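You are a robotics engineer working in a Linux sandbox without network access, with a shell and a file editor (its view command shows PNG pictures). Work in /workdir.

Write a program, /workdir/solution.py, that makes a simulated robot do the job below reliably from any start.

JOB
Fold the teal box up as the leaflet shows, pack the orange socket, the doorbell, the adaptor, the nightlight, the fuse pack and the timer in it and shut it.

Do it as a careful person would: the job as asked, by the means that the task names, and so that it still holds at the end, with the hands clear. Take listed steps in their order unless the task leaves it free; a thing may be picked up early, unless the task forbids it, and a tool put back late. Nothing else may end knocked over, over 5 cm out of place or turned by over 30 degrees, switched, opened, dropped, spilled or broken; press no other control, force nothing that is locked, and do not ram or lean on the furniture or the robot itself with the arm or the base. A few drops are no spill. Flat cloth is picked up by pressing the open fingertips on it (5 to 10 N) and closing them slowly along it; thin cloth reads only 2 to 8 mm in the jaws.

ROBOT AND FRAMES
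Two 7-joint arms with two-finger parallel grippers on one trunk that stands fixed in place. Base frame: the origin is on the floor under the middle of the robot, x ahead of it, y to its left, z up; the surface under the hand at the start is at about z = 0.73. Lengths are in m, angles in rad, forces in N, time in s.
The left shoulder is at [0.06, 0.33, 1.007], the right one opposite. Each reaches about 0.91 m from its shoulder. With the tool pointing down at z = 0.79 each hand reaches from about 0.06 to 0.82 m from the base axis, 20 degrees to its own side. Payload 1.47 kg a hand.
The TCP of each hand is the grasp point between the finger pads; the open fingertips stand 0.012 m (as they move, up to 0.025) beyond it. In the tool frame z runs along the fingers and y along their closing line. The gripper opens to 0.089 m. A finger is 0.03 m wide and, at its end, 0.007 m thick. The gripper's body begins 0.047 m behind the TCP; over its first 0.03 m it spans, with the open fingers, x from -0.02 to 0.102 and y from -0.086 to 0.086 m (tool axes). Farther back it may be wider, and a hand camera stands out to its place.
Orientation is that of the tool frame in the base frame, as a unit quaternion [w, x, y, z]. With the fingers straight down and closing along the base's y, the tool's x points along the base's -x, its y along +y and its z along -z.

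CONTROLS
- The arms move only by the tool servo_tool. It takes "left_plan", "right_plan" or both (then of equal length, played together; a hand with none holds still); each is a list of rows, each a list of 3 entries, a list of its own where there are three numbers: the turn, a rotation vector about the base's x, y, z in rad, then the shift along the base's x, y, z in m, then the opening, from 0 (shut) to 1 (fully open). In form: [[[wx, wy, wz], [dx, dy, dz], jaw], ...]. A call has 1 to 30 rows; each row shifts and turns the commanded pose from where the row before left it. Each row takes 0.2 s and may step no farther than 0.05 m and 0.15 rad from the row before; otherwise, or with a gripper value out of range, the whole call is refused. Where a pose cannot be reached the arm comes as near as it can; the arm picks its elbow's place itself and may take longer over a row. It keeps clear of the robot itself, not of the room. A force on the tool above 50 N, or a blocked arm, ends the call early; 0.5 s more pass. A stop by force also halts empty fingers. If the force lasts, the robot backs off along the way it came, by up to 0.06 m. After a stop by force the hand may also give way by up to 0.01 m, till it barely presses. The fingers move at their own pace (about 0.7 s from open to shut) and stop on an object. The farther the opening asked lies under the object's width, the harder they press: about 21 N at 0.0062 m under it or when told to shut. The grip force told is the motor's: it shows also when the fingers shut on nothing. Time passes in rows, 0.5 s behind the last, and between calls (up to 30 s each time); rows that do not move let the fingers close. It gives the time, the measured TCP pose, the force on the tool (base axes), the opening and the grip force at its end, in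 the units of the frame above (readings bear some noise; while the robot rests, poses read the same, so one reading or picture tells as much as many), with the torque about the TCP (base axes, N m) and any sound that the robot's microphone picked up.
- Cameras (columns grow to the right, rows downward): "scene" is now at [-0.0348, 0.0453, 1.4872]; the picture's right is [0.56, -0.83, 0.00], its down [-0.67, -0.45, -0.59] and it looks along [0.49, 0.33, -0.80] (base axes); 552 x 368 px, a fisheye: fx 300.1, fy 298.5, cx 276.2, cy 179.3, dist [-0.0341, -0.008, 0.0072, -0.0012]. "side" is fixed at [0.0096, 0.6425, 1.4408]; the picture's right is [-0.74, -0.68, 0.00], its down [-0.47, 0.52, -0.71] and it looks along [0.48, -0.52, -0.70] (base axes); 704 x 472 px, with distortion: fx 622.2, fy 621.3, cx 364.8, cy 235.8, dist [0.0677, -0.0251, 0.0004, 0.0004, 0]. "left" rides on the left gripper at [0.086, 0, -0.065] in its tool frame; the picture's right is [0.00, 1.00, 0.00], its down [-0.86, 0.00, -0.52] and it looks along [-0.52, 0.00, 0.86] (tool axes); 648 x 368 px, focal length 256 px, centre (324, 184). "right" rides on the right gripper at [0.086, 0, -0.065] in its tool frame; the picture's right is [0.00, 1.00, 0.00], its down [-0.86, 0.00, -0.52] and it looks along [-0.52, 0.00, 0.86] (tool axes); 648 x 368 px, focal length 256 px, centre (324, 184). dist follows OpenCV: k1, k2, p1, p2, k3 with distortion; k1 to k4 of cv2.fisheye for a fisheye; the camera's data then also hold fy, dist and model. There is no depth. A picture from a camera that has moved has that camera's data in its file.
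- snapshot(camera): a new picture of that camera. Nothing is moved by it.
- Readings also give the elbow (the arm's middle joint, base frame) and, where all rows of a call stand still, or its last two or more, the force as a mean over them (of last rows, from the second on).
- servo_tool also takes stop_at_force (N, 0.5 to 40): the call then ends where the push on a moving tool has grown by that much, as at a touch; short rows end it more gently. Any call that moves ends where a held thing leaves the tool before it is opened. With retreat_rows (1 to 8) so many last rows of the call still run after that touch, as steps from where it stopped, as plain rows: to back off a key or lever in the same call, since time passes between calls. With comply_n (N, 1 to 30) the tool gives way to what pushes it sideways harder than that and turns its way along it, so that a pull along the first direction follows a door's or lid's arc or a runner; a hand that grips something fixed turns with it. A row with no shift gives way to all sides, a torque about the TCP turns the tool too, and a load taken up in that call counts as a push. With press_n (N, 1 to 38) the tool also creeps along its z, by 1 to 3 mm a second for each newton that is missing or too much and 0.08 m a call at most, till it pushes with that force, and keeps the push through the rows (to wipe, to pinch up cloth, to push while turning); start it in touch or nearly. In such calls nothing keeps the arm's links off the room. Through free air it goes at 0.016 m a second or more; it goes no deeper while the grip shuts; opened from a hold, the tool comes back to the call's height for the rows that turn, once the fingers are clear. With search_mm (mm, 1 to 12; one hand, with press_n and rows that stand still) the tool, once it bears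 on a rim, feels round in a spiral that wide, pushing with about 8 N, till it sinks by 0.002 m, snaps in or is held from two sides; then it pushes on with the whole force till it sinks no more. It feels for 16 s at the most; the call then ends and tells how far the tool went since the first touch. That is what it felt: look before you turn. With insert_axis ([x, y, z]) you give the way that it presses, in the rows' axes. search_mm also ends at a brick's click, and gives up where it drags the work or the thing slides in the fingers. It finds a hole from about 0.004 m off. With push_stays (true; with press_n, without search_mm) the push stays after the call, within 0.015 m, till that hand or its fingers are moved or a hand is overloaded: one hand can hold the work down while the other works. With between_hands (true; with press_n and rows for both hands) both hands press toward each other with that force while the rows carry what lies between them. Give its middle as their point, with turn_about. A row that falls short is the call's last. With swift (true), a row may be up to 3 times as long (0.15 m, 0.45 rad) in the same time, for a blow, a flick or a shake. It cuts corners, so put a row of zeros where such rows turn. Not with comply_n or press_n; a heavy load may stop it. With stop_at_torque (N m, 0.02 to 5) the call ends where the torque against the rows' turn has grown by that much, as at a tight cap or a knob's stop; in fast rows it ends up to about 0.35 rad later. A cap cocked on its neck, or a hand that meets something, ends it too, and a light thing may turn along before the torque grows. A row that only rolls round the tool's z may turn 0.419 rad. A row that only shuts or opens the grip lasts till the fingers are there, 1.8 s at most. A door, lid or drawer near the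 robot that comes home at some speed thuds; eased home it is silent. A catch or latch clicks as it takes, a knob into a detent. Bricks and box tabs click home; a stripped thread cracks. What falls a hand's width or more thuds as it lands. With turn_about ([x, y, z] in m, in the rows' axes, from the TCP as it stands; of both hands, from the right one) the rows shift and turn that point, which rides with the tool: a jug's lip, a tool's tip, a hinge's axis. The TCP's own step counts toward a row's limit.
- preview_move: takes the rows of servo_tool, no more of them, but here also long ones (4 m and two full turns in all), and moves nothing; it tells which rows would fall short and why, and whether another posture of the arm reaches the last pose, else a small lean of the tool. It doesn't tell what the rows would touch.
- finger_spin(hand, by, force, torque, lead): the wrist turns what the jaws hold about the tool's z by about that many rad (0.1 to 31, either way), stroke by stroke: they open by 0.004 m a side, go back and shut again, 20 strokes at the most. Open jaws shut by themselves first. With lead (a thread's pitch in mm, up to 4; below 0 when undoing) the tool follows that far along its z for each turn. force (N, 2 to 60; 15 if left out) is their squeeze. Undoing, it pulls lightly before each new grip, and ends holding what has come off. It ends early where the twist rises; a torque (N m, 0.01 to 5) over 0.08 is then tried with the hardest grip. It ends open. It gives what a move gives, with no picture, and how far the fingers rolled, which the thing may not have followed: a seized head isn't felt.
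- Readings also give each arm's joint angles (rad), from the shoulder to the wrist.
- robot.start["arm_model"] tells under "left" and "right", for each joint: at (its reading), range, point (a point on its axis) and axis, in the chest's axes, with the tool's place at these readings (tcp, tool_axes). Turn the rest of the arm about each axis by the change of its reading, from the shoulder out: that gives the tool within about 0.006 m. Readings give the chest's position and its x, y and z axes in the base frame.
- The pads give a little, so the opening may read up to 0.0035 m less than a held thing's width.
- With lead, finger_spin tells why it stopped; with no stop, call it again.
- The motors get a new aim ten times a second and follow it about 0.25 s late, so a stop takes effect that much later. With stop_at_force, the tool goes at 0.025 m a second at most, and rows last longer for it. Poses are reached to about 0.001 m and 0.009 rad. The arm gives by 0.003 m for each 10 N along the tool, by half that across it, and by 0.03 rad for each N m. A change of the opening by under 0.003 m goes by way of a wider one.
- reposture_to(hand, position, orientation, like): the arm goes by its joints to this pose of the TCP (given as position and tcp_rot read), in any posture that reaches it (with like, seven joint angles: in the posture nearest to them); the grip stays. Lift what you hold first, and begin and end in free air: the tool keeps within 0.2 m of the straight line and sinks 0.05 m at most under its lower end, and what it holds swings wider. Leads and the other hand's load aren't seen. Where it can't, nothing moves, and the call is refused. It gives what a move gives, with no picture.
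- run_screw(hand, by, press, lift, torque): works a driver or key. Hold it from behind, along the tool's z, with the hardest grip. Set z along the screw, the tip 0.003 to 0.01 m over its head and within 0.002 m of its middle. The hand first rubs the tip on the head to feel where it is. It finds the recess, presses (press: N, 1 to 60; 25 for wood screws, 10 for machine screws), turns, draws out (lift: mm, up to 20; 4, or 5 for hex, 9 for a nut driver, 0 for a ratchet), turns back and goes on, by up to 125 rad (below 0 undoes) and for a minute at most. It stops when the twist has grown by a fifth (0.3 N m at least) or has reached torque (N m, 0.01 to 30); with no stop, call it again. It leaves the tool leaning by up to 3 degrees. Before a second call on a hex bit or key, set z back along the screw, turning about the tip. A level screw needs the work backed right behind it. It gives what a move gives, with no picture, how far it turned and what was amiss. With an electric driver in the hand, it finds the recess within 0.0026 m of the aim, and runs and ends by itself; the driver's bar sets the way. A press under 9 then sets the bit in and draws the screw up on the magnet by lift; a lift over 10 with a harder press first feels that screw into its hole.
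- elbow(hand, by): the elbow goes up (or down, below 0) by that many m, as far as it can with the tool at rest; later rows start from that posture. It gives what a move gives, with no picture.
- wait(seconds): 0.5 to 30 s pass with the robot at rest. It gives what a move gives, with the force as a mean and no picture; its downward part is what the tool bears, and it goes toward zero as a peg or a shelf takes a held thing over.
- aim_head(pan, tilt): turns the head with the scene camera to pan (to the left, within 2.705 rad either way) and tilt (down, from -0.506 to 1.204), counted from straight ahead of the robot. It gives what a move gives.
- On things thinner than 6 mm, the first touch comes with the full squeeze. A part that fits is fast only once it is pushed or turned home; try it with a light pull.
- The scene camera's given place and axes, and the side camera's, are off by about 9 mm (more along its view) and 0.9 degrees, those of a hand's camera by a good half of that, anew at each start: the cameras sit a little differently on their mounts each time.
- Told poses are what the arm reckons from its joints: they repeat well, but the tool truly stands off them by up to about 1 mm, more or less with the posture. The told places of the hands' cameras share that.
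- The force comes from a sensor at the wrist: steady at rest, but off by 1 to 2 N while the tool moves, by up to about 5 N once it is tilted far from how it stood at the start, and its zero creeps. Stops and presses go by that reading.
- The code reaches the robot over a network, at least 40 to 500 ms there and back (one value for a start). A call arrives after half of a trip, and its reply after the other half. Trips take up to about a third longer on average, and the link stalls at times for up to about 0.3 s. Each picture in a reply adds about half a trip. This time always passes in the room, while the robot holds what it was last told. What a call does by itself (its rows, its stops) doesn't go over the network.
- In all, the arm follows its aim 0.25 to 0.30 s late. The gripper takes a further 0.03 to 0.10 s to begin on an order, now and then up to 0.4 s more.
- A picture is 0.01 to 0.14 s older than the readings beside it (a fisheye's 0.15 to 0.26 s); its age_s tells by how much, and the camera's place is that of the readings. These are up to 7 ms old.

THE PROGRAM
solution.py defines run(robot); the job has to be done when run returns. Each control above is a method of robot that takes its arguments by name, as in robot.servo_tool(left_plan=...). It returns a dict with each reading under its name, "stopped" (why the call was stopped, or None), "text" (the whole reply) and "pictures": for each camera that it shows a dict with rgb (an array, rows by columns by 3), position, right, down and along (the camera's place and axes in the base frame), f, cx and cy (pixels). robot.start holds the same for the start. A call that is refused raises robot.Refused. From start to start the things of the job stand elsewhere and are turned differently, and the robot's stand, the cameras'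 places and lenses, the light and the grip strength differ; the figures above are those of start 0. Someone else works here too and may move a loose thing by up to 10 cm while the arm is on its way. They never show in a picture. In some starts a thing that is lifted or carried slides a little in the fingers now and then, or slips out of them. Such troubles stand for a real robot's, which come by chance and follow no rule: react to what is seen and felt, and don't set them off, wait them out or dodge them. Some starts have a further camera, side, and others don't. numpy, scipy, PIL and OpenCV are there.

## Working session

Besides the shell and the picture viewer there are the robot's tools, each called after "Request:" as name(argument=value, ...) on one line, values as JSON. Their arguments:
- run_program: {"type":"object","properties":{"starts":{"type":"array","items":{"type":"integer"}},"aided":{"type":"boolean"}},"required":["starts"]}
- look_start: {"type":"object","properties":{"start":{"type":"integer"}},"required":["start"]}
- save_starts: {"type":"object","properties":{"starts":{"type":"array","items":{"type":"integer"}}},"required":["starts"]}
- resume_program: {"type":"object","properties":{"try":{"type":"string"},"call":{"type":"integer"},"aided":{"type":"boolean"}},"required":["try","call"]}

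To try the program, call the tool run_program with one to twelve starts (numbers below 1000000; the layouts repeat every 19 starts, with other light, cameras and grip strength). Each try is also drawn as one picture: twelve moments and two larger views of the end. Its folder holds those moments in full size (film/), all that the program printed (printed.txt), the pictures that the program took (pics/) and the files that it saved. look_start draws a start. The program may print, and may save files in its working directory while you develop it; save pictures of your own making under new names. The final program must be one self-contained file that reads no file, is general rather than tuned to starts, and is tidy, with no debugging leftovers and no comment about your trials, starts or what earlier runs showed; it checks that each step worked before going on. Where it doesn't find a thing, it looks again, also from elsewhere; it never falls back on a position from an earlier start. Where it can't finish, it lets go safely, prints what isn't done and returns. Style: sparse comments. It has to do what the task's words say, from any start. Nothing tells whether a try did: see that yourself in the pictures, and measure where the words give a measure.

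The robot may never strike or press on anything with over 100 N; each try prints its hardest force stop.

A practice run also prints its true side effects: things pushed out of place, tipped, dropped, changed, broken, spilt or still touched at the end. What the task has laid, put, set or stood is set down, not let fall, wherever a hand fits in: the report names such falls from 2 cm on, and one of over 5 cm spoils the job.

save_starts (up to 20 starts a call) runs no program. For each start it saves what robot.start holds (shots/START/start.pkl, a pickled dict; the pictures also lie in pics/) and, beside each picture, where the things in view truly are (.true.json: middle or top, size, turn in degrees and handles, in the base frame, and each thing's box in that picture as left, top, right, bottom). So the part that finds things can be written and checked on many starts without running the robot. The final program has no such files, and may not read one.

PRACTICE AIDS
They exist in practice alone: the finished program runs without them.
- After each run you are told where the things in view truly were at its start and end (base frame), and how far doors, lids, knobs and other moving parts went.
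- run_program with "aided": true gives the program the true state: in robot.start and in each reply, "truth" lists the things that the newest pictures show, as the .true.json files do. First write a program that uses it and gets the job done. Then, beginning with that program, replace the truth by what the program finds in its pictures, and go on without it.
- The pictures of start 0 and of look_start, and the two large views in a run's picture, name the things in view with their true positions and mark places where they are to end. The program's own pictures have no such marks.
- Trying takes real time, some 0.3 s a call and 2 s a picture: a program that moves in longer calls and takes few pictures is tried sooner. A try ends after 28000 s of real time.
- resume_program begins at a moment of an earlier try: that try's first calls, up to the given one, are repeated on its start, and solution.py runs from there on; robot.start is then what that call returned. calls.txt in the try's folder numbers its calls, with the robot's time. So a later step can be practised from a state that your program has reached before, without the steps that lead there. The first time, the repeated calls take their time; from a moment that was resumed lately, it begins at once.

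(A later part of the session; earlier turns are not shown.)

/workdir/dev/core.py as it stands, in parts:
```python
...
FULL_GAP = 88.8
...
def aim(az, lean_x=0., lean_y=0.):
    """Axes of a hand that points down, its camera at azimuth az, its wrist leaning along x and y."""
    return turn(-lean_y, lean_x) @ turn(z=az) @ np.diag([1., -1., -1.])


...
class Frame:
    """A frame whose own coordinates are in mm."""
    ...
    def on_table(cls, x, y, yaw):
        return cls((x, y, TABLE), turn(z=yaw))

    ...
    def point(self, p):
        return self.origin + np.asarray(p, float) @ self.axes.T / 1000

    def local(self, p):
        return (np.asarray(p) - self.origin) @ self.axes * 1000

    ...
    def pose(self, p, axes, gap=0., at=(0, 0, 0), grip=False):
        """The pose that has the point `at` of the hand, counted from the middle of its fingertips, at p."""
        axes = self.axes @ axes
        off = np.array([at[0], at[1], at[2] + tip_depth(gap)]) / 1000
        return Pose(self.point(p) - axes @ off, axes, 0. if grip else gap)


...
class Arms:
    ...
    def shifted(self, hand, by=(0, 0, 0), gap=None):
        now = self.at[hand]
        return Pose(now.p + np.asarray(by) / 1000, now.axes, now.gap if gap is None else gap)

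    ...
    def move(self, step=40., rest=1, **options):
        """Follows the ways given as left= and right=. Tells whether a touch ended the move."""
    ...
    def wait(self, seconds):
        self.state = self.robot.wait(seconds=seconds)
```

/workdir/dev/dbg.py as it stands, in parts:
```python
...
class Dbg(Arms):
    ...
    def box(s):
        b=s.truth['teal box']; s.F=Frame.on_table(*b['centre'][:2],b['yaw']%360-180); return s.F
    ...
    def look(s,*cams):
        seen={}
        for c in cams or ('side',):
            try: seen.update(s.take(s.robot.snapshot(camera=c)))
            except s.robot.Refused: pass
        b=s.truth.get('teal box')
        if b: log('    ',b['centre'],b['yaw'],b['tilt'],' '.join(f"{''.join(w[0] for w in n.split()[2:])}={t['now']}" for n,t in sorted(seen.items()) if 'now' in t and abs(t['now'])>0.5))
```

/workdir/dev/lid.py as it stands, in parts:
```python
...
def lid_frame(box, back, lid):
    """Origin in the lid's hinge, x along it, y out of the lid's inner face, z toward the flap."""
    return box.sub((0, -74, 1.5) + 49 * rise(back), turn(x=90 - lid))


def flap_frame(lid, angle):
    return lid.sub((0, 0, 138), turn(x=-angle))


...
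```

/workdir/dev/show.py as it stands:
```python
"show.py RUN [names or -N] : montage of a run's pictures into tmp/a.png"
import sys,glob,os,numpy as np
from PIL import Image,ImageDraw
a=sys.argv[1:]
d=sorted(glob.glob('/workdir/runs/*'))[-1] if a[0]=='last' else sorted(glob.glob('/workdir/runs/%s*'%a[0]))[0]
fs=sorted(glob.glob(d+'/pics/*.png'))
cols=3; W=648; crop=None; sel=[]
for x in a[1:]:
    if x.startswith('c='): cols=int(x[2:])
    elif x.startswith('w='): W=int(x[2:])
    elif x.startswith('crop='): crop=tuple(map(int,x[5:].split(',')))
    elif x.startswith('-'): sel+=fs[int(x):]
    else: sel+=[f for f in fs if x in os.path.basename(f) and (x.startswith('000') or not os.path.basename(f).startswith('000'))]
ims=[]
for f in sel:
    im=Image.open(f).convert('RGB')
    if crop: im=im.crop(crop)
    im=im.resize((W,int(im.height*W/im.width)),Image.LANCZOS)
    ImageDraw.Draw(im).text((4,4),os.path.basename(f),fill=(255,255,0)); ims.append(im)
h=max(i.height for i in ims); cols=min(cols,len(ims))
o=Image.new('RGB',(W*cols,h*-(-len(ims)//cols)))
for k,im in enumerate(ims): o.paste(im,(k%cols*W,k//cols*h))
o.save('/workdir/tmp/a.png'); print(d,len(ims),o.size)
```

```bash
cd /workdir; dev/L 300 | grep -v "^\[[0-9.]*\] |l" | grep -A100 -E "beside"; dev/L | grep -E "down|push|^[a-z]"; python3 dev/show.py last -21 c=3 w=440
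```

```text
[677.6] beside |l [145.4 -195. 127.7] e[0.8 -0.1 -0.1] F[0.4 0.7 0.1] gap 51.3 |r [-146.1 -195.3 126.9] e[-1.5 -0.4 -0.9] F[0.5 0.6 -1. ] gap 51.3
 [0.38, -0.065, 0.731] -92.0 0 bw=41.1 lbe=90.1 llw=56.6 l=6.4 lf=60.3 rbe=86.7 rlw=54.9
[681.5] wings |l [92.4 -191.1 131. ] e[1.8 -0.2 -0.1] F[2.6 0.2 -0.1] gap 51.3 |r [-91.9 -192.3 130.4] e[-1.3 -1.5 -0.7] F[-1.7 0.3 -0.2] gap 51.6
 [0.38, -0.065, 0.731] -92.0 0 bw=41.4 lbe=90.1 llw=86.0 l=6.4 lf=60.3 rbe=86.7 rlw=84.4
[684.8] e80 |l [101.2 -114.2 164.6] e[1.8 -0.6 0.3] F[2.4 0.3 1.3] gap 30.3 |r [-101.2 -114.7 164.2] e[-1.8 -1.1 -0.1] F[-2.5 -0.4 -1.7] gap 30.0
 [0.378, -0.065, 0.731] -92.0 0 bw=67.9 lbe=90.1 llw=83.6 l=10.8 lf=60.3 rbe=88.0 rlw=85.0 rs=89.4
[687.9] e110 |l [102.7 -39.4 157.9] e[1.6 -0.1 0.2] F[2.7 -0.8 0.9] gap 30.0 |r [-103.2 -39.9 157.5] e[-2. -0.6 -0.2] F[-1.8 0.1 0. ] gap 30.0
 [0.377, -0.065, 0.731] -92.0 0 lbe=90.1 llw=83.6 ls=89.2 l=17.4 lf=60.3 rbe=90.0 rlw=85.0 rs=89.4
[691.3] e130 |l [102.3 -13.2 135.2] e[1.5 -0.2 0.8] F[2.5 0.5 1. ] gap 32.7 |r [-102.5 -14. 134.1] e[-1.7 -1. -0.3] F[-2. 0.3 0.7] gap 32.7
 [0.374, -0.065, 0.731] -92.0 0 lbe=90.1 llw=84.1 ls=89.2 l=36.0 lf=60.3 rbe=90.1 rlw=85.6 rs=89.4
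[694.7] e145 |l [101. -1.1 112.3] e[1.4 0.2 0.4] F[1.7 -0.9 0.9] gap 37.2 |r [-101.2 -2. 111.6] e[-1.6 -0.8 -0.3] F[-0.3 -0.6 -0.1] gap 38.1
 [0.373, -0.065, 0.731] -91.0 0 lbe=90.1 llw=86.2 ls=89.1 l=49.4 lf=60.2 rbe=90.1 rlw=86.4 rs=89.2
[697.6] e162 |l [100.5 2.5 93.1] e[0.9 -0.2 0.3] F[0.4 -0.4 1.4] gap 39.6 |r [-101.5 2.1 93.2] e[-2. -0.6 0.4] F[-0.1 0.1 1.2] gap 39.3
 [0.373, -0.065, 0.731] -91.0 0 lbe=90.1 llw=86.9 ls=88.9 l=63.3 lf=60.2 rbe=90.1 rlw=86.8 rs=88.8
[720.5] off |l [105.1 2. 101.5] e[1.5 -0.7 0.7] F[0.7 0.4 0.4] gap 39.3 |r [-105.8 1.7 100.8] e[-2.2 -1. 0. ] F[0.2 -0.1 -1. ] gap 38.7
 [0.373, -0.065, 0.731] -91.0 0 lbe=90.1 llw=86.8 ls=88.8 l=63.4 lf=60.2 rbe=90.1 rlw=86.8 rs=88.8
[722.6] off |l [104.4 2. 109.5] e[0.8 -0.7 0.7] F[0.9 0.2 0.2] gap 39.3 |r [-105.6 2.1 108.8] e[-2.1 -0.6 0. ] F[-0.2 -0.2 -0.4] gap 38.7
 [0.373, -0.065, 0.731] -91.0 0 lbe=90.1 llw=86.8 ls=88.8 l=63.4 lf=60.2 rbe=90.1 rlw=86.8 rs=88.8
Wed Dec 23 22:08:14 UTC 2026
[547.8] down |l [40.4 -22.9 34.9] e[0. 0. 0.] F[0.3 0.1 0.5] gap 36.0 || touch
[554.8] push |l [45.8 -20.5 36.2] e[0.3 -0.5 -0.1] F[0.7 0. 0.3] gap 0.0
nightlight [50. -52. 13.] 180.0
[574.6] down |l [-36.3 -22.1 34.6] e[0. 0. 0.] F[0.1 0.2 0.4] gap 36.9 || touch
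[581.6] push |l [-34.8 -19. 35.8] e[1.2 -0. -0.5] F[0.9 0.6 0.1] gap 0.0
orange socket [-36. -51. 13.] 90.0
[604.0] down |l [-4.3 43.7 27.3] e[0.7 -0.8 -0.6] F[0.9 0.3 -0.3] gap 68.1
doorbell [-4. 43. 13.] 90.0
[625.9] down |l [-3.3 -0.1 34.5] e[0. 0. 0.] F[0.4 0.3 -0.3] gap 33.9 || touch
fuse pack [-3. -0. 13.] -90.0
[646.5] down |l [-63.9 4.4 34.9] e[0. 0. 0.] F[0.2 0.4 0.6] gap 33.9 || touch
adaptor [-56. 3. 13.] -180.0
[667.5] down |l [60.2 10.1 32.9] e[0. 0. 0.] F[0.3 0.4 0.3] gap 44.1 || touch
timer [51. 10. 13.] 0.0
/workdir/runs/037_start9 21 (1320, 2065)
```

```bash
cd /workdir
cat >> dev/lid.py <<'E'


def tuck_flap(a, box):
    def brace(ajar, off=0):
        top, foot = box.local(lid_frame(box, 90, 180 - ajar).point((0, -1.5, 68))), np.array([0, -76.5 - off, 28])
        d = top - foot
        return box.pose((top + foot) / 2, aim(180, 0, -np.degrees(np.arctan2(d[2], d[1]))), min(np.linalg.norm(d), FULL_GAP))

    def tuck(ajar, angle, off=0):
        flap = flap_frame(lid_frame(box, 90, 180 - ajar), angle)
        return box.pose(box.local(flap.point((0, -1.5 - off, 19))), aim(90, 20, np.interp(angle, [60, 100], [35, 18])), at=(-16, 0, 0))
    a.move(left=[a.shifted('left', (0, 30, 70))], right=[a.shifted('right', (0, -30, 70))])
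    over = brace(30, 6)
    a.move(left=box.pose((40, 110, 190), aim(90, 20, 30)), right=[over._replace(p=over.p + (0, -0.05, 0.13)), over._replace(p=over.p + (0, 0, 0.05))], tag='over')
    a.look('left', 'right', 'side')
    a.move(right=[over, brace(27, 3), brace(24), brace(22)], step=8, tag='brace'); a.look('right', 'side')
    a.move(left=[tuck(22, 60, 25)] + [tuck(22, t) for t in range(60, 113, 4)], step=15, rest=3, tag='flap'); a.look('left', 'right', 'side')
    a.move(left=[tuck(t, 112) for t in range(20, 12, -2)], right=[brace(t) for t in range(20, 12, -2)], rest=2, tag='in'); a.look('left', 'right', 'side')
    a.move(left=[tuck(14, 100), tuck(14, 88), a.shifted('left', box.axes @ (0, 25, 8))], step=4, tag='off'); a.look('left', 'right')
    top = lambda z: box.pose((0, 48, z), aim(90, 0, 0))
    a.move(left=[a.shifted('left', (0, 0, 50)), top(100), top(84)], tag='top')
    for z in (70, 60, 54, 50, 47):
        a.move(left=top(z), step=4, rest=3, tag=f'z{z}'); a.look('left', 'right')
    a.wait(30)
    a.move(left=[top(55), top(120)], right=[a.shifted('right', box.axes @ (0, -12, 12)), a.shifted('right', box.axes @ (0, -30, 100))], step=10, tag='clear'); a.look('left', 'right', 'side')
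    for k in range(3):
        a.wait(30); a.look('left', 'right', 'side')
E
cat > dev/e1.py <<'E'
def run(robot):
    a=Dbg(robot); a.look('side','scene'); box=a.box(); box=a.F=Frame.on_table(0.373,-0.065,89)
    tuck_flap(a,box)
E
dev/mk dev/lid.py dev/e1.py; tail -2 runs/037_start9/calls.txt
```

```text
351 722.9 s snapshot
352 723.1 s snapshot
```

```bash
cd /workdir && ls dev && cat dev/core.py && cat dev/dbg.py && cat dev/lid.py && cat dev/e1.py && cat dev/mk
```

```text
L
cam.py
core.py
dbg.py
e1.py
e2.py
lib0.py
lid.py
lid_old.py
mk
s1.py
show.py
import re
import time
from collections import namedtuple

import cv2
import numpy as np
from scipy.optimize import least_squares
from scipy.spatial.transform import Rotation

HANDS = ('left', 'right')
SIDE = {'left': 1, 'right': -1}
FULL_GAP = 88.8
TABLE = 0.73

Pose = namedtuple('Pose', 'p axes gap')


class Failed(Exception):
    pass


def sin(a):
    return np.sin(np.radians(a))


def cos(a):
    return np.cos(np.radians(a))


def turn(x=0., y=0., z=0.):
    return Rotation.from_rotvec(np.radians([x, y, z])).as_matrix()


def aim(az, lean_x=0., lean_y=0.):
    """Axes of a hand that points down, its camera at azimuth az, its wrist leaning along x and y."""
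    return turn(-lean_y, lean_x) @ turn(z=az) @ np.diag([1., -1., -1.])


def tip_depth(gap):
    """How far the fingertips stand beyond the TCP, in mm."""
    return np.sqrt(55 ** 2 - (gap / 2 - 8.9) ** 2) - 30


class Frame:
    """A frame whose own coordinates are in mm."""

    def __init__(self, origin, axes):
        self.origin, self.axes = np.array(origin, float), axes

    @classmethod
    def on_table(cls, x, y, yaw):
        return cls((x, y, TABLE), turn(z=yaw))

    @property
    def yaw(self):
        return np.degrees(np.arctan2(self.axes[1, 0], self.axes[0, 0]))

    def point(self, p):
        return self.origin + np.asarray(p, float) @ self.axes.T / 1000

    def local(self, p):
        return (np.asarray(p) - self.origin) @ self.axes * 1000

    def sub(self, p, axes=np.eye(3)):
        return Frame(self.point(p), self.axes @ axes)

    def swung(self, p, axes):
        """This frame, turned about its point p."""
        return self.sub(p, axes).sub(-np.asarray(p, float))

    def pose(self, p, axes, gap=0., at=(0, 0, 0), grip=False):
        """The pose that has the point `at` of the hand, counted from the middle of its fingertips, at p."""
        axes = self.axes @ axes
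        off = np.array([at[0], at[1], at[2] + tip_depth(gap)]) / 1000
        return Pose(self.point(p) - axes @ off, axes, 0. if grip else gap)


def angles_of(hand, pose):
    """Inverse of aim, with the azimuth on the turn that the wrist can reach."""
    up = -pose.axes[:, 2]
    flat = np.hypot(up[0], up[1])
    lean = up[:2] / max(flat, 1e-9) * np.degrees(np.arctan2(flat, up[2]))
    x = turn(-lean[1], lean[0]).T @ pose.axes[:, 0]
    arm = pose.p + 0.247 * up - (0.06, 0.33 * SIDE[hand], 0)
    middle = np.degrees(np.arctan2(arm[1], arm[0]))
    az = (np.degrees(np.arctan2(x[1], x[0])) - middle + 180) % 360 - 180 + middle
    return np.array([az, *lean])


class Arms:
    def __init__(self, robot):
        self.robot, self.state, self.heard, self.at = robot, robot.start, '', {}
        for hand in HANDS:
            self.at[hand] = self.measured(hand)

    def measured(self, hand):
        w, x, y, z = self.state[hand + '_tcp_rot']
        gap = self.at[hand].gap if hand in self.at else min(self.gap(hand), FULL_GAP)
        return Pose(np.array(self.state[hand + '_position']), Rotation.from_quat([x, y, z, w]).as_matrix(), gap)

    def gap(self, hand):
        return self.state[hand + '_finger_gap'] * 1000

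    def force(self, hand):
        return np.array(self.state[hand + '_ft_force'])

    def shifted(self, hand, by=(0, 0, 0), gap=None):
        now = self.at[hand]
        return Pose(now.p + np.asarray(by) / 1000, now.axes, now.gap if gap is None else gap)

    def spread(self, ways, step):
        """The poses of each row. Ways of equal length keep in step."""
        legs = {}
        for hand, way in ways.items():
            ends = [self.at[hand]] + way
            turns = [angles_of(hand, pose) for pose in ends]
            legs[hand] = [(a.p, b.p, s, t, b.gap) for a, b, s, t in zip(ends, ends[1:], turns, turns[1:])]
        counts = {hand: [int(np.ceil(max(1, np.linalg.norm(q - p) * 1000 / step,
                                         (abs(t[0] - s[0]) + np.linalg.norm((t - s)[1:])) / 8.1) - 1e-6))
                         for p, q, s, t, _ in leg] for hand, leg in legs.items()}
        if len({len(c) for c in counts.values()}) == 1:
            counts = dict.fromkeys(counts, np.max(list(counts.values()), axis=0))
        return {hand: [Pose(p + (q - p) * k / n, aim(*(s + (t - s) * k / n)), gap)
                       for (p, q, s, t, gap), n in zip(leg, counts[hand]) for k in range(1, n + 1)]
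                for hand, leg in legs.items()}

    def rows(self, hand, poses):
        return [[Rotation.from_matrix(b.axes @ a.axes.T).as_rotvec().tolist(), (b.p - a.p).tolist(),
                 float(np.clip(b.gap / FULL_GAP, 0, 1))] for a, b in zip([self.at[hand]] + poses, poses)]

    def move(self, step=40., rest=1, **options):
        """Follows the ways given as left= and right=. Tells whether a touch ended the move."""
        ways = {hand: options.pop(hand) for hand in HANDS if hand in options}
        ways = {hand: [way] if isinstance(way, Pose) else list(way) for hand, way in ways.items()}
        todo = self.spread(ways, step)
        length = max(map(len, todo.values())) + rest
        todo = {hand: poses + poses[-1:] * (length - len(poses)) for hand, poses in todo.items()}
        self.heard, hitches = '', 0
        while any(todo.values()):
            self.state = self.robot.servo_tool(
                **{hand + '_plan': self.rows(hand, poses[:30]) for hand, poses in todo.items()}, **options)
            text, stopped = self.state['text'], self.state['stopped']
            self.heard += ' '.join(re.findall(r'heard: (.*)', text))
            row = re.search(r'stopped in row (\d+)', text)
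            done = int(row.group(1)) if stopped and row else 30
            for hand, poses in todo.items():
                self.at[hand] = poses[:done][-1]
                if stopped or hand + ' hand out of reach' in text:
                    self.at[hand] = self.measured(hand)
            if stopped and 'held thing' in text and hitches < 12:
                hitches += 1
                todo = self.spread({hand: poses[max(done - 2, 0):] or poses[-1:] for hand, poses in todo.items()}, 48)
                length = max(map(len, todo.values()))
                todo = {hand: poses + poses[-1:] * (length - len(poses)) for hand, poses in todo.items()}
                continue
            if stopped and 'stop_at_force' in options and 'as much as was asked' in text:
                return True
            if stopped:
                raise Failed('a move was stopped: ' + str(stopped))
            for hand, poses in todo.items():
                if np.linalg.norm(self.at[hand].p - poses[:30][-1].p) > 0.004:
                    raise Failed(f'the {hand} hand cannot reach its place')
            todo = {hand: poses[30:] for hand, poses in todo.items()}
        return False

    def jaws(self, rest=2, **gaps):
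        self.move(rest=rest, **{hand: self.shifted(hand, gap=gap) for hand, gap in gaps.items()})

    def wait(self, seconds):
        self.state = self.robot.wait(seconds=seconds)

# ---- development aids
np.set_printoptions(precision=4, suppress=True, linewidth=200)
def log(*a):
    with open('log.txt','a') as f: print(*a,file=f)
class Dbg(Arms):
    def __init__(s,robot):
        super().__init__(robot); s.truth={}; s.take(robot.start); s.F=Frame((0,0,TABLE),np.eye(3))
        for h in HANDS:
            if s.state[h+'_gripper_force']>10: s.at[h]=s.at[h]._replace(gap=0.)
    def take(s,r):
        d={t['name']:t for t in r.get('truth',[])}; s.truth.update(d); return d
    def box(s):
        b=s.truth['teal box']; s.F=Frame.on_table(*b['centre'][:2],b['yaw']%360-180); return s.F
    def move(s,tag='',**k):
        hands=[h for h in HANDS if h in k]
        try: return super().move(**k)
        finally: s.rep(tag,hands)
    def rep(s,tag,hands=HANDS):
        st=s.state; t=f"[{st['time_s']:.1f}] {tag}"
        for h in hands:
            p=s.F.local(st[h+'_position'])
            t+=f" |{h[0]} {p.round(1)} e{(p-s.F.local(s.at[h].p)).round(1)} F{(s.force(h)@s.F.axes).round(1)} gap {s.gap(h):.1f}"
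        for l in st['text'].split('\n'):
            if 'out of reach' in l or not l.startswith(('left','right','time','chest','head','truth')): t+=' || '+('touch' if 'as much as was asked' in l else l[:170])
        log(t)
    def look(s,*cams):
        seen={}
        for c in cams or ('side',):
            try: seen.update(s.take(s.robot.snapshot(camera=c)))
            except s.robot.Refused: pass
        b=s.truth.get('teal box')
        if b: log('    ',b['centre'],b['yaw'],b['tilt'],' '.join(f"{''.join(w[0] for w in n.split()[2:])}={t['now']}" for n,t in sorted(seen.items()) if 'now' in t and abs(t['now'])>0.5))

def rise(e):
    return np.array([0, -cos(e), sin(e)])


def lid_frame(box, back, lid):
    """Origin in the lid's hinge, x along it, y out of the lid's inner face, z toward the flap."""
    return box.sub((0, -74, 1.5) + 49 * rise(back), turn(x=90 - lid))


def flap_frame(lid, angle):
    return lid.sub((0, 0, 138), turn(x=-angle))


def wing_frame(lid, su, angle):
    return lid.swung((87 * su, 0, 0), turn(z=su * angle))


def tipped(box, angle):
    return box.swung((0, 76, 0), turn(x=-angle))


def on_lid(lid, su, u, s, n, gap, lean=20, **how):
    """The jaws astride the lid from above, the wrist leaning toward the wing on side su."""
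    return lid.pose((su * u, n, s), aim(90 - 90 * su, lean * su), gap, **how)


def front_grip(box, gap=9, up=0, lean=0, **how):
    return box.pose((lean * (1.3 + up / 52), 71.5, 16 + abs(lean) / 4 + up), aim(0, lean), gap, **how)


def take_front(a, box, lean=0):
    a.move(left=[front_grip(box, 40, 110, lean), front_grip(box, 40, 45, lean)])
    a.move(left=[front_grip(box, 40, 0, lean), front_grip(box, 20, 0, lean), front_grip(box, lean=lean, grip=True)], step=20, rest=3, tag='front')


def leave_front(a, box, lean=0):
    a.move(left=[front_grip(box, 36, 0, lean)] * 4 + [front_grip(box, 36, 50, lean)], step=20, rest=0)


def fold_wings(a, box, most=108):
    def held(angle, gap, out=0, behind=0, **how):
        return on_lid(wing_frame(lid, su, angle), su, 112 + out, 96 + out / 3, -behind, gap, **how)
    a.move(left=[front_grip(tipped(box, t), grip=True) for t in range(5, 41, 5)], tag='tip')
    for su in (1, -1):
        shown = tipped(Frame((0.40 - 0.04 * su, -0.05, TABLE + 0.02), np.eye(3)), 40)
        lid = lid_frame(shown, 46, 53)
        a.move(left=front_grip(shown, grip=True), step=15); a.look('side')
        a.move(right=[held(0, 60, 0, 130), held(0, 60, 45, 80), held(0, 60, 45)], tag='beside'); a.look('right')
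        a.move(right=held(0, 60), step=25, tag='astride')
        a.move(right=[held(0, g) for g in (45, 30, 15)] + [held(0, 3, grip=True)], rest=3, tag='pinch')
        a.move(right=[held(t, 3, grip=True) for t in np.linspace(0, most, 17)], rest=2, tag='most'); a.look('side', 'right')
        a.move(right=[held(t, 3, grip=True) for t in np.linspace(most, 55, 9)], tag='55')
        a.move(right=[held(55, 20)] * 3 + [held(55, 20, 45), held(0, 20, 45), held(0, 20, 45, 80), held(0, 20, 0, 130)], tag='out'); a.look('right')
    a.move(right=box.pose((0, -310, 230), aim(0)))
    a.move(left=[front_grip(tipped(box, t), grip=True) for t in range(40, -1, -5)], step=15, tag='untip')


def fold_flap(a, box, most=115):
    def held(angle, gap=3, r=10, **how):
        k = angle / most
        return flap_frame(lid_frame(box, 44 - 11 * k, 51 - 5 * k), angle).pose((0, 0, r), aim(0), gap, **how)
    a.move(right=[held(0, 60, 70), held(0, 60)], step=20)
    a.move(right=[held(0, g) for g in (45, 30, 15)] + [held(0, grip=True)], rest=3, tag='pinch')
    a.move(right=[held(t, grip=True) for t in np.linspace(0, most, 20)], rest=5, tag='roll'); a.look('right')
    a.move(right=[held(t, grip=True) for t in np.linspace(most, 60, 10)])
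    a.move(right=[held(60, 40)] * 4 + [held(60, 40, 70)], step=20); a.look('right', 'side')


def squeeze_flap(a, box, hold=15):
    lid = lid_frame(box, 44, 51)

    def fork(s, n, gap, **how):
        return lid.pose((0, n, s), aim(0), gap, **how)

    def push(angle, r=30, behind=5):
        n = r * sin(angle) + 1.5
        return fork(141 + r * cos(angle), (n - behind) / 2, n + behind)
    a.move(right=[fork(215, 40, 36), fork(215, 0, 36), fork(170, 6, 36)], rest=2, tag='over')
    a.move(right=[fork(142, 8, 38)] + [push(t) for t in (100, 115, 130, 140, 150)], step=8, rest=2, tag='150'); a.look('right')
    a.move(right=[fork(88, 2.5, 20), fork(88, 2.5, 8, grip=True)], step=8, rest=3, tag='shut'); a.look('right', 'side')
    a.wait(hold)
    a.move(right=[fork(88, g / 2 - 4, g) for g in (16, 24, 32, 40, 48, 56, 62)], rest=2, tag='open')
    a.move(right=[fork(88, 20, 70), fork(200, 20, 70)], tag='out'); a.look('right', 'side')


def turn_box(a, box, goal, lean):
    way = [Frame(box.origin + k * (goal.origin - box.origin) + (0, 0, 0.004), turn(z=box.yaw + k * (goal.yaw - box.yaw)))
           for k in np.linspace(0, 1, 16)]
    a.move(left=[front_grip(f, lean=lean, grip=True) for f in way + [goal]], step=15, tag='turn')


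def shut_lid(a, box):
    def fork(su, e, wing=92, off=0, wider=0, up=0):
        lid = lid_frame(box, min(89, 44 + (e - 51) * 0.8), e)
        r = np.interp(e, [145, 162], [24, 14])
        axes = aim(90 - su * (90 + np.interp(e, [51, 110], [35, 30])), 18 * su, np.interp(e, [51, 110, 160], [-32, 0, 8]))
        gap = np.interp(e, [51, 65, 80, 125, 145, 162], [39, 32, 30, 31, 38, 40]) + wider
        p = wing_frame(lid, su, wing).point((su * (87 + r), -1.5, 100))
        return box.pose(box.local(p) + (su * off, 0, up), axes, gap, at=(-16, -su * gap / 2, 0))

    def both(way, **how):
        a.move(left=way(1), right=way(-1), **how)
    both(lambda su: [fork(su, 51, 55, 40, 12, 110), fork(su, 51, 55, 40, 12)], tag='beside')
    a.look('left', 'right', 'side')
    both(lambda su: [fork(su, 51, w, 0, 12) for w in range(55, 93, 6)], step=8, rest=2, tag='wings'); a.look('left', 'right')
    path = [51, 80, 110, 130, 145, 162]
    for e0, e1 in zip(path, path[1:]):
        both(lambda su: [fork(su, e, wider=np.interp(e, [51, 65], [12, 0])) for e in np.linspace(e0, e1, 8)[1:]], tag=f'e{e1}'); a.look('left', 'right', 'side')
    a.wait(20)
    both(lambda su: [fork(su, 162, off=4), fork(su, 162, off=4, up=8)], rest=3, tag='off'); a.look('left', 'right', 'side')
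    both(lambda su: [fork(su, 162, off=4, up=16)], rest=3, tag='off'); a.look('left', 'right', 'side')


ITEMS = {
    'nightlight': (60, 36, 18, (50, -50, 0), -9, 0, 27),
    'orange socket': (90, 37, 0, (-36, -49.5, 0), 0, 0, 27),
    'doorbell': (68, 30, 0, (-5, 44.5, 0), 0, 90, 0),
    'fuse pack': (50, 34, 0, (-4, -0.5, 90), 0, 0, 0),
    'adaptor': (54, 34, 18, (-54, 4, 0), -9, 0, 0),
    'timer': (62, 44, 18, (50, 10, 180), -9, 0, 0)}


def pack(a, box):
    for name, (length, width, pins, (u, v, yaw), along, across, push) in ITEMS.items():
        a.look('side')
        t = a.truth[name]
        item = Frame.on_table(*t['centre'][:2], t['yaw'] - 90 * (t['size'][1] > t['size'][0]))
        goal = box.sub((u, v + push, 3), turn(z=yaw))
        size = length if across else width

        def at(f, az, gap, up, **how):
            return f.pose((along, 0, 9 + up), aim(az), gap, **how)

        def cost(az):
            c = []
            for f in (item, goal):
                p = at(f, az, size, 0)
                d = p.p - (0.06, 0.33, 0)
                c.append(abs(angles_of('left', p)[0] - np.degrees(np.arctan2(d[1], d[0]))))
            return max(c)
        az = min((across, across + 180), key=cost)
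        a.move(left=[at(item, az, size + 16, 130), at(item, az, size + 16, 40)], tag=name + f' {cost(az):.0f}'); a.look('left')
        t = a.truth[name]
        item = Frame.on_table(*t['centre'][:2], t['yaw'] - 90 * (t['size'][1] > t['size'][0]))
        a.move(left=[at(item, az, size + 16, 40), at(item, az, size + 16, 0)], step=15)
        a.move(left=at(item, az, size, 0, grip=True), rest=3, tag='grip')
        a.move(left=at(item, az, size, 70, grip=True), rest=5, tag='lift'); a.look('left')
        a.move(left=[at(goal, az, size, 70, grip=True)], tag='over')
        a.move(left=[at(goal, az, size, 25, grip=True)], step=15)
        a.move(left=at(goal, az, size, -3, grip=True), stop_at_force=5, tag='down')
        a.jaws(left=size + 4)
        if push:
            axes = box.axes.T @ a.at['left'].axes
            finger = lambda d, z: box.pose((u + along / 2, v + width / 2 + 12 + d, z), axes)
            a.move(left=[a.shifted('left', (0, 0, 28))], step=15, rest=0)
            a.move(left=[finger(push + 7, 40)] * 2 + [finger(push + 7, 12)], step=15)
            a.move(left=[finger(0, 12)], step=5, tag='push')
            a.move(left=[finger(5, 14)], rest=0)
        a.move(left=[a.shifted('left', (0, 0, 20)), a.shifted('left', (0, 0, 120))], step=20, tag='up'); a.look('left')
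        log(name, box.local(a.truth[name]['centre']).round(1), a.truth[name]['yaw'])


def tuck_flap(a, box):
    def brace(ajar, off=0):
        top, foot = box.local(lid_frame(box, 90, 180 - ajar).point((0, -1.5, 68))), np.array([0, -76.5 - off, 28])
        d = top - foot
        return box.pose((top + foot) / 2, aim(180, 0, -np.degrees(np.arctan2(d[2], d[1]))), min(np.linalg.norm(d), FULL_GAP))

    def tuck(ajar, angle, off=0):
        flap = flap_frame(lid_frame(box, 90, 180 - ajar), angle)
        return box.pose(box.local(flap.point((0, -1.5 - off, 19))), aim(90, 20, np.interp(angle, [60, 100], [35, 18])), at=(-16, 0, 0))
    a.move(left=[a.shifted('left', (0, 30, 70))], right=[a.shifted('right', (0, -30, 70))])
    over = brace(30, 6)
    a.move(left=box.pose((40, 110, 190), aim(90, 20, 30)), right=[over._replace(p=over.p + (0, -0.05, 0.13)), over._replace(p=over.p + (0, 0, 0.05))], tag='over')
    a.look('left', 'right', 'side')
    a.move(right=[over, brace(27, 3), brace(24), brace(22)], step=8, tag='brace'); a.look('right', 'side')
    a.move(left=[tuck(22, 60, 25)] + [tuck(22, t) for t in range(60, 113, 4)], step=15, rest=3, tag='flap'); a.look('left', 'right', 'side')
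    a.move(left=[tuck(t, 112) for t in range(20, 12, -2)], right=[brace(t) for t in range(20, 12, -2)], rest=2, tag='in'); a.look('left', 'right', 'side')
    a.move(left=[tuck(14, 100), tuck(14, 88), a.shifted('left', box.axes @ (0, 25, 8))], step=4, tag='off'); a.look('left', 'right')
    top = lambda z: box.pose((0, 48, z), aim(90, 0, 0))
    a.move(left=[a.shifted('left', (0, 0, 50)), top(100), top(84)], tag='top')
    for z in (70, 60, 54, 50, 47):
        a.move(left=top(z), step=4, rest=3, tag=f'z{z}'); a.look('left', 'right')
    a.wait(30)
    a.move(left=[top(55), top(120)], right=[a.shifted('right', box.axes @ (0, -12, 12)), a.shifted('right', box.axes @ (0, -30, 100))], step=10, tag='clear'); a.look('left', 'right', 'side')
    for k in range(3):
        a.wait(30); a.look('left', 'right', 'side')
def run(robot):
    a=Dbg(robot); a.look('side','scene'); box=a.box(); box=a.F=Frame.on_table(0.373,-0.065,89)
    tuck_flap(a,box)
#!/bin/bash
cd /workdir; cat dev/core.py dev/dbg.py "$@" > solution.py; python3 -m py_compile solution.py
```

Request:
resume_program(try="037_start9", call=352, aided=true)

```text
start 9: the program ran to its end; ended at 892 s after 56 calls; force stops 0; side effects: none; picture: runs/038_start9/film.png
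truly, at the start (base frame, m): teal box middle [0.422, -0.035, 0.731], turned -175.0 degrees; orange socket middle [0.419, 0.262, 0.74], turned -180.0 degrees; teal box inside top [0.422, -0.037, 0.733], turned -175.0 degrees; doorbell middle [0.429, 0.384, 0.74], turned -91.0 degrees; adaptor middle [0.618, 0.311, 0.74], turned -179.0 degrees; nightlight middle [0.321, 0.336, 0.74], turned 120.0 degrees; fuse pack middle [0.469, 0.206, 0.74], turned -88.0 degrees; timer middle [0.543, 0.212, 0.74], turned 88.0 degrees; teal box left side middle [0.538, -0.025, 0.731], turned to 0.0 degrees (shut 90.0, open 0.0); teal box front wall middle [0.413, 0.063, 0.731], turned to -0.0 degrees (shut 90.0, open 0.0); teal box back wall middle [0.431, -0.133, 0.731], turned to -0.0 degrees (shut 90.0, open 0.0); teal box left front ear middle [0.529, 0.075, 0.731], turned to -0.0 degrees (shut 90.0, open 0.0); teal box left back ear middle [0.546, -0.122, 0.731], turned to 0.0 degrees (shut 90.0, open 0.0); teal box wall top middle [0.411, 0.091, 0.731], turned to -0.0 degrees (shut 90.0, open 0.0); teal box inner wall middle [0.408, 0.118, 0.731], turned to -0.0 degrees (shut 90.0, open 0.0); teal box right side middle [0.306, -0.045, 0.731], turned to 0.0 degrees (shut 90.0, open 0.0)
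truly, at the end (base frame, m): teal box middle [0.369, -0.065, 0.731], turned -91.0 degrees; teal box inside top [0.371, -0.065, 0.733], turned -91.0 degrees; teal box wall top middle [0.298, -0.064, 0.781], turned to 82.3 degrees (shut 90.0, open 0.0); teal box lid middle [0.376, -0.065, 0.778], turned to 94.6 degrees (shut 90.0, open 0.0); teal box inner wall middle [0.302, -0.064, 0.757], turned to 96.8 degrees (shut 90.0, open 0.0); teal box lid flap middle [0.306, -0.064, 0.755], turned to 85.1 degrees (shut 90.0, open 0.0); teal box front wall middle [0.295, -0.064, 0.756], turned to 89.5 degrees (shut 90.0, open 0.0); teal box right front ear middle [0.297, -0.126, 0.756], turned to 89.6 degrees (shut 90.0, open 0.0); teal box back wall middle [0.444, -0.066, 0.756], turned to 87.6 degrees (shut 90.0, open 0.0); teal box left back ear middle [0.441, -0.002, 0.756], turned to 89.7 degrees (shut 90.0, open 0.0); teal box right back ear middle [0.439, -0.13, 0.756], turned to 89.7 degrees (shut 90.0, open 0.0); teal box left lid wing middle [0.375, 0.023, 0.759], turned to 87.8 degrees (shut 90.0, open 0.0); teal box right lid wing middle [0.372, -0.153, 0.759], turned to 87.8 degrees (shut 90.0, open 0.0); teal box left side middle [0.371, 0.027, 0.756], turned to 89.6 degrees (shut 90.0, open 0.0); teal box right side middle [0.367, -0.156, 0.756], turned to 89.6 degrees (shut 90.0, open 0.0); box leaflet middle [0.753, -0.003, 0.863], turned -105.0 degrees
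truly, parts that move: teal box left side turns from 90 (shut) to 0 (open) degrees: 0 at the start, 0 to 89.6 on the way, 89.6 at the end; teal box front wall turns from 90 (shut) to 0 (open) degrees: -0 at the start, -0 to 89.5 on the way, 89.5 at the end; teal box back wall turns from 90 (shut) to 0 (open) degrees: -0 at the start, -0 to 90.5 on the way, 87.6 at the end; teal box left front ear turns from 90 (shut) to 0 (open) degrees: -0 at the start, -0 to -0 on the way, -0 at the end; teal box left back ear turns from 90 (shut) to 0 (open) degrees: 0 at the start, 0 to 96.7 on the way, 89.7 at the end; teal box wall top turns from 90 (shut) to 0 (open) degrees: -0 at the start, -0 to 82.3 on the way, 82.3 at the end; teal box inner wall turns from 90 (shut) to 0 (open) degrees: -0 at the start, -0 to 96.8 on the way, 96.8 at the end; teal box right side turns from 90 (shut) to 0 (open) degrees: 0 at the start, 0 to 89.6 on the way, 89.6 at the end
```

```bash
cd /workdir && dev/L 300
```

```text
 [0.373, -0.065, 0.731] -91.0 0 bw=90.5 fw=89.5 iw=96.8 lbe=90.1 llw=86.8 ls=88.8 l=63.4 lf=60.2 rbe=90.1 rlw=86.8 rs=88.8 wt=82.3
[724.9] |l [134.8 -6.3 178.9] e[0.4 -0.1 -0.5] F[0.5 0.3 0.3] gap 39.3 |r [-135.7 -4. 178.4] e[-0.1 -0.4 -0.3] F[0.4 -0.2 -0.9] gap 38.7
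[733.1] over |l [46.4 120.9 209.4] e[-1.5 -1. -0.2] F[0.8 0.2 -0.2] gap 0.0 |r [0.4 -57.5 116.6] e[0.4 -0.3 0.4] F[0.3 0.5 -1.4] gap 88.5
 [0.373, -0.065, 0.731] -91.0 0 bw=90.5 fw=89.5 iw=96.8 llw=86.8 ls=88.8 l=63.4 lf=60.2 rbe=90.1 rlw=86.8 rs=88.8 wt=82.3
[736.6] brace |r [0.4 -54.2 65.4] e[0.4 -1.2 0.9] F[1.2 -1.6 0.9] gap 82.8
 [0.372, -0.065, 0.731] -91.0 0 bw=90.5 iw=96.8 llw=86.8 ls=88.8 l=64.7 lf=60.2 rbe=90.0 rlw=86.8 rs=88.8 wt=82.3
[742.7] flap |l [6.2 78.5 98.9] e[-1.1 0.5 -1.1] F[0. 3.5 0.2] gap 0.0
 [0.374, -0.065, 0.731] -92.0 0 bw=89.2 fw=89.5 iw=96.8 lbe=90.0 llw=86.9 ls=88.8 l=67.6 lf=101.9 rbe=90.0 rlw=86.9 wt=82.3
[745.7] in |l [6. 80.9 80.7] e[-1.3 -0.4 -1. ] F[0.3 2.3 -0.4] gap 0.0 |r [-0.2 -51.7 62.4] e[-0.2 -1.3 0.8] F[0.7 -2.1 -0.4] gap 81.3
 [0.376, -0.065, 0.731] -92.0 0 bw=87.4 fw=89.4 iw=96.8 lbe=89.9 llw=87.1 ls=88.8 l=77.2 lf=95.3 rbe=89.9 rfe=89.6 rlw=87.1 rs=88.8 wt=82.3
[749.6] off |l [6.3 105.4 88.9] e[-1. -0.9 -0.8] F[1.2 0.5 0.2] gap 0.0
 [0.369, -0.065, 0.731] -91.0 0 bw=86.3 fw=89.4 iw=96.8 lbe=89.7 llw=87.2 ls=88.8 l=80.4 lf=92.5 rbe=89.7 rfe=89.6 rlw=87.2 rs=88.8 wt=82.3
[753.2] top |l [0.8 47.8 108.1] e[0.8 -0.2 -0.2] F[0.8 0.3 0. ] gap 0.0
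[755.3] z70 |l [-0. 48.2 94.4] e[-0. 0.2 0.1] F[0.2 0.2 1.4] gap 0.0
 [0.369, -0.065, 0.731] -91.0 0 bw=86.8 fw=89.4 iw=96.8 lbe=89.3 llw=87.4 ls=88.8 l=85.5 lf=91.6 rbe=89.3 rfe=89.6 rlw=87.4 rs=88.8 wt=82.3
[757.6] z60 |l [0.2 47.4 84.5] e[0.2 -0.6 0.2] F[0.8 1. 1.9] gap 0.0
 [0.369, -0.065, 0.731] -91.0 0 bw=87.1 fw=89.5 iw=96.8 lbe=89.4 llw=87.5 ls=88.8 l=89.3 lf=89.6 rbe=89.4 rfe=89.6 rlw=87.5 rs=88.8 wt=82.3
[759.7] z54 |l [0.1 47.9 79.3] e[0.1 -0.1 1. ] F[0.9 0.5 2.5] gap 0.0
 [0.369, -0.065, 0.731] -91.0 0 bw=87.4 fw=89.5 iw=96.8 lbe=89.6 llw=87.6 ls=89.1 l=91.4 lf=88.1 rbe=89.6 rfe=89.6 rlw=87.6 rs=89.1 wt=82.3
[761.6] z50 |l [0.2 48. 75.5] e[0.2 0. 1.2] F[1.2 0.9 3.5] gap 0.0
 [0.369, -0.065, 0.731] -91.0 0 bw=87.5 fw=89.5 iw=96.8 lbe=89.6 llw=87.7 ls=89.3 l=92.9 lf=86.7 rbe=89.6 rfe=89.6 rlw=87.7 rs=89.3 wt=82.3
[763.5] z47 |l [0.1 48.1 72.6] e[0.1 0.1 1.3] F[1.4 0.4 3.7] gap 0.0
 [0.369, -0.065, 0.731] -91.0 0 bw=87.6 fw=89.5 iw=96.8 lbe=89.7 llw=87.8 ls=89.6 l=94.4 lf=85.4 rbe=89.8 rfe=89.6 rlw=87.8 rs=89.6 wt=82.3
[797.5] clear |l [0.5 47.5 144.5] e[0.5 -0.5 0.2] F[0.7 0.3 0. ] gap 0.0 |r [0.7 -81. 162.2] e[0.7 -0.6 0.6] F[0.5 0.5 -1. ] gap 78.9
 [0.369, -0.065, 0.731] -91.0 0 bw=87.6 fw=89.5 iw=96.8 lbe=89.7 llw=87.8 ls=89.6 l=94.6 lf=85.1 rbe=89.7 rfe=89.6 rlw=87.8 rs=89.6 wt=82.3
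 [0.369, -0.065, 0.731] -91.0 0 bw=87.6 fw=89.5 iw=96.8 lbe=89.7 llw=87.8 ls=89.6 l=94.6 lf=85.1 rbe=89.7 rfe=89.6 rlw=87.8 rs=89.6 wt=82.3
 [0.369, -0.065, 0.731] -91.0 0 bw=87.6 fw=89.5 iw=96.8 lbe=89.7 llw=87.8 ls=89.6 l=94.6 lf=85.1 rbe=89.7 rfe=89.6 rlw=87.8 rs=89.6 wt=82.3
 [0.369, -0.065, 0.731] -91.0 0 bw=87.6 fw=89.5 iw=96.8 lbe=89.7 llw=87.8 ls=89.6 l=94.6 lf=85.1 rbe=89.7 rfe=89.6 rlw=87.8 rs=89.6 wt=82.3
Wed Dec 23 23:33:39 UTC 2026
```

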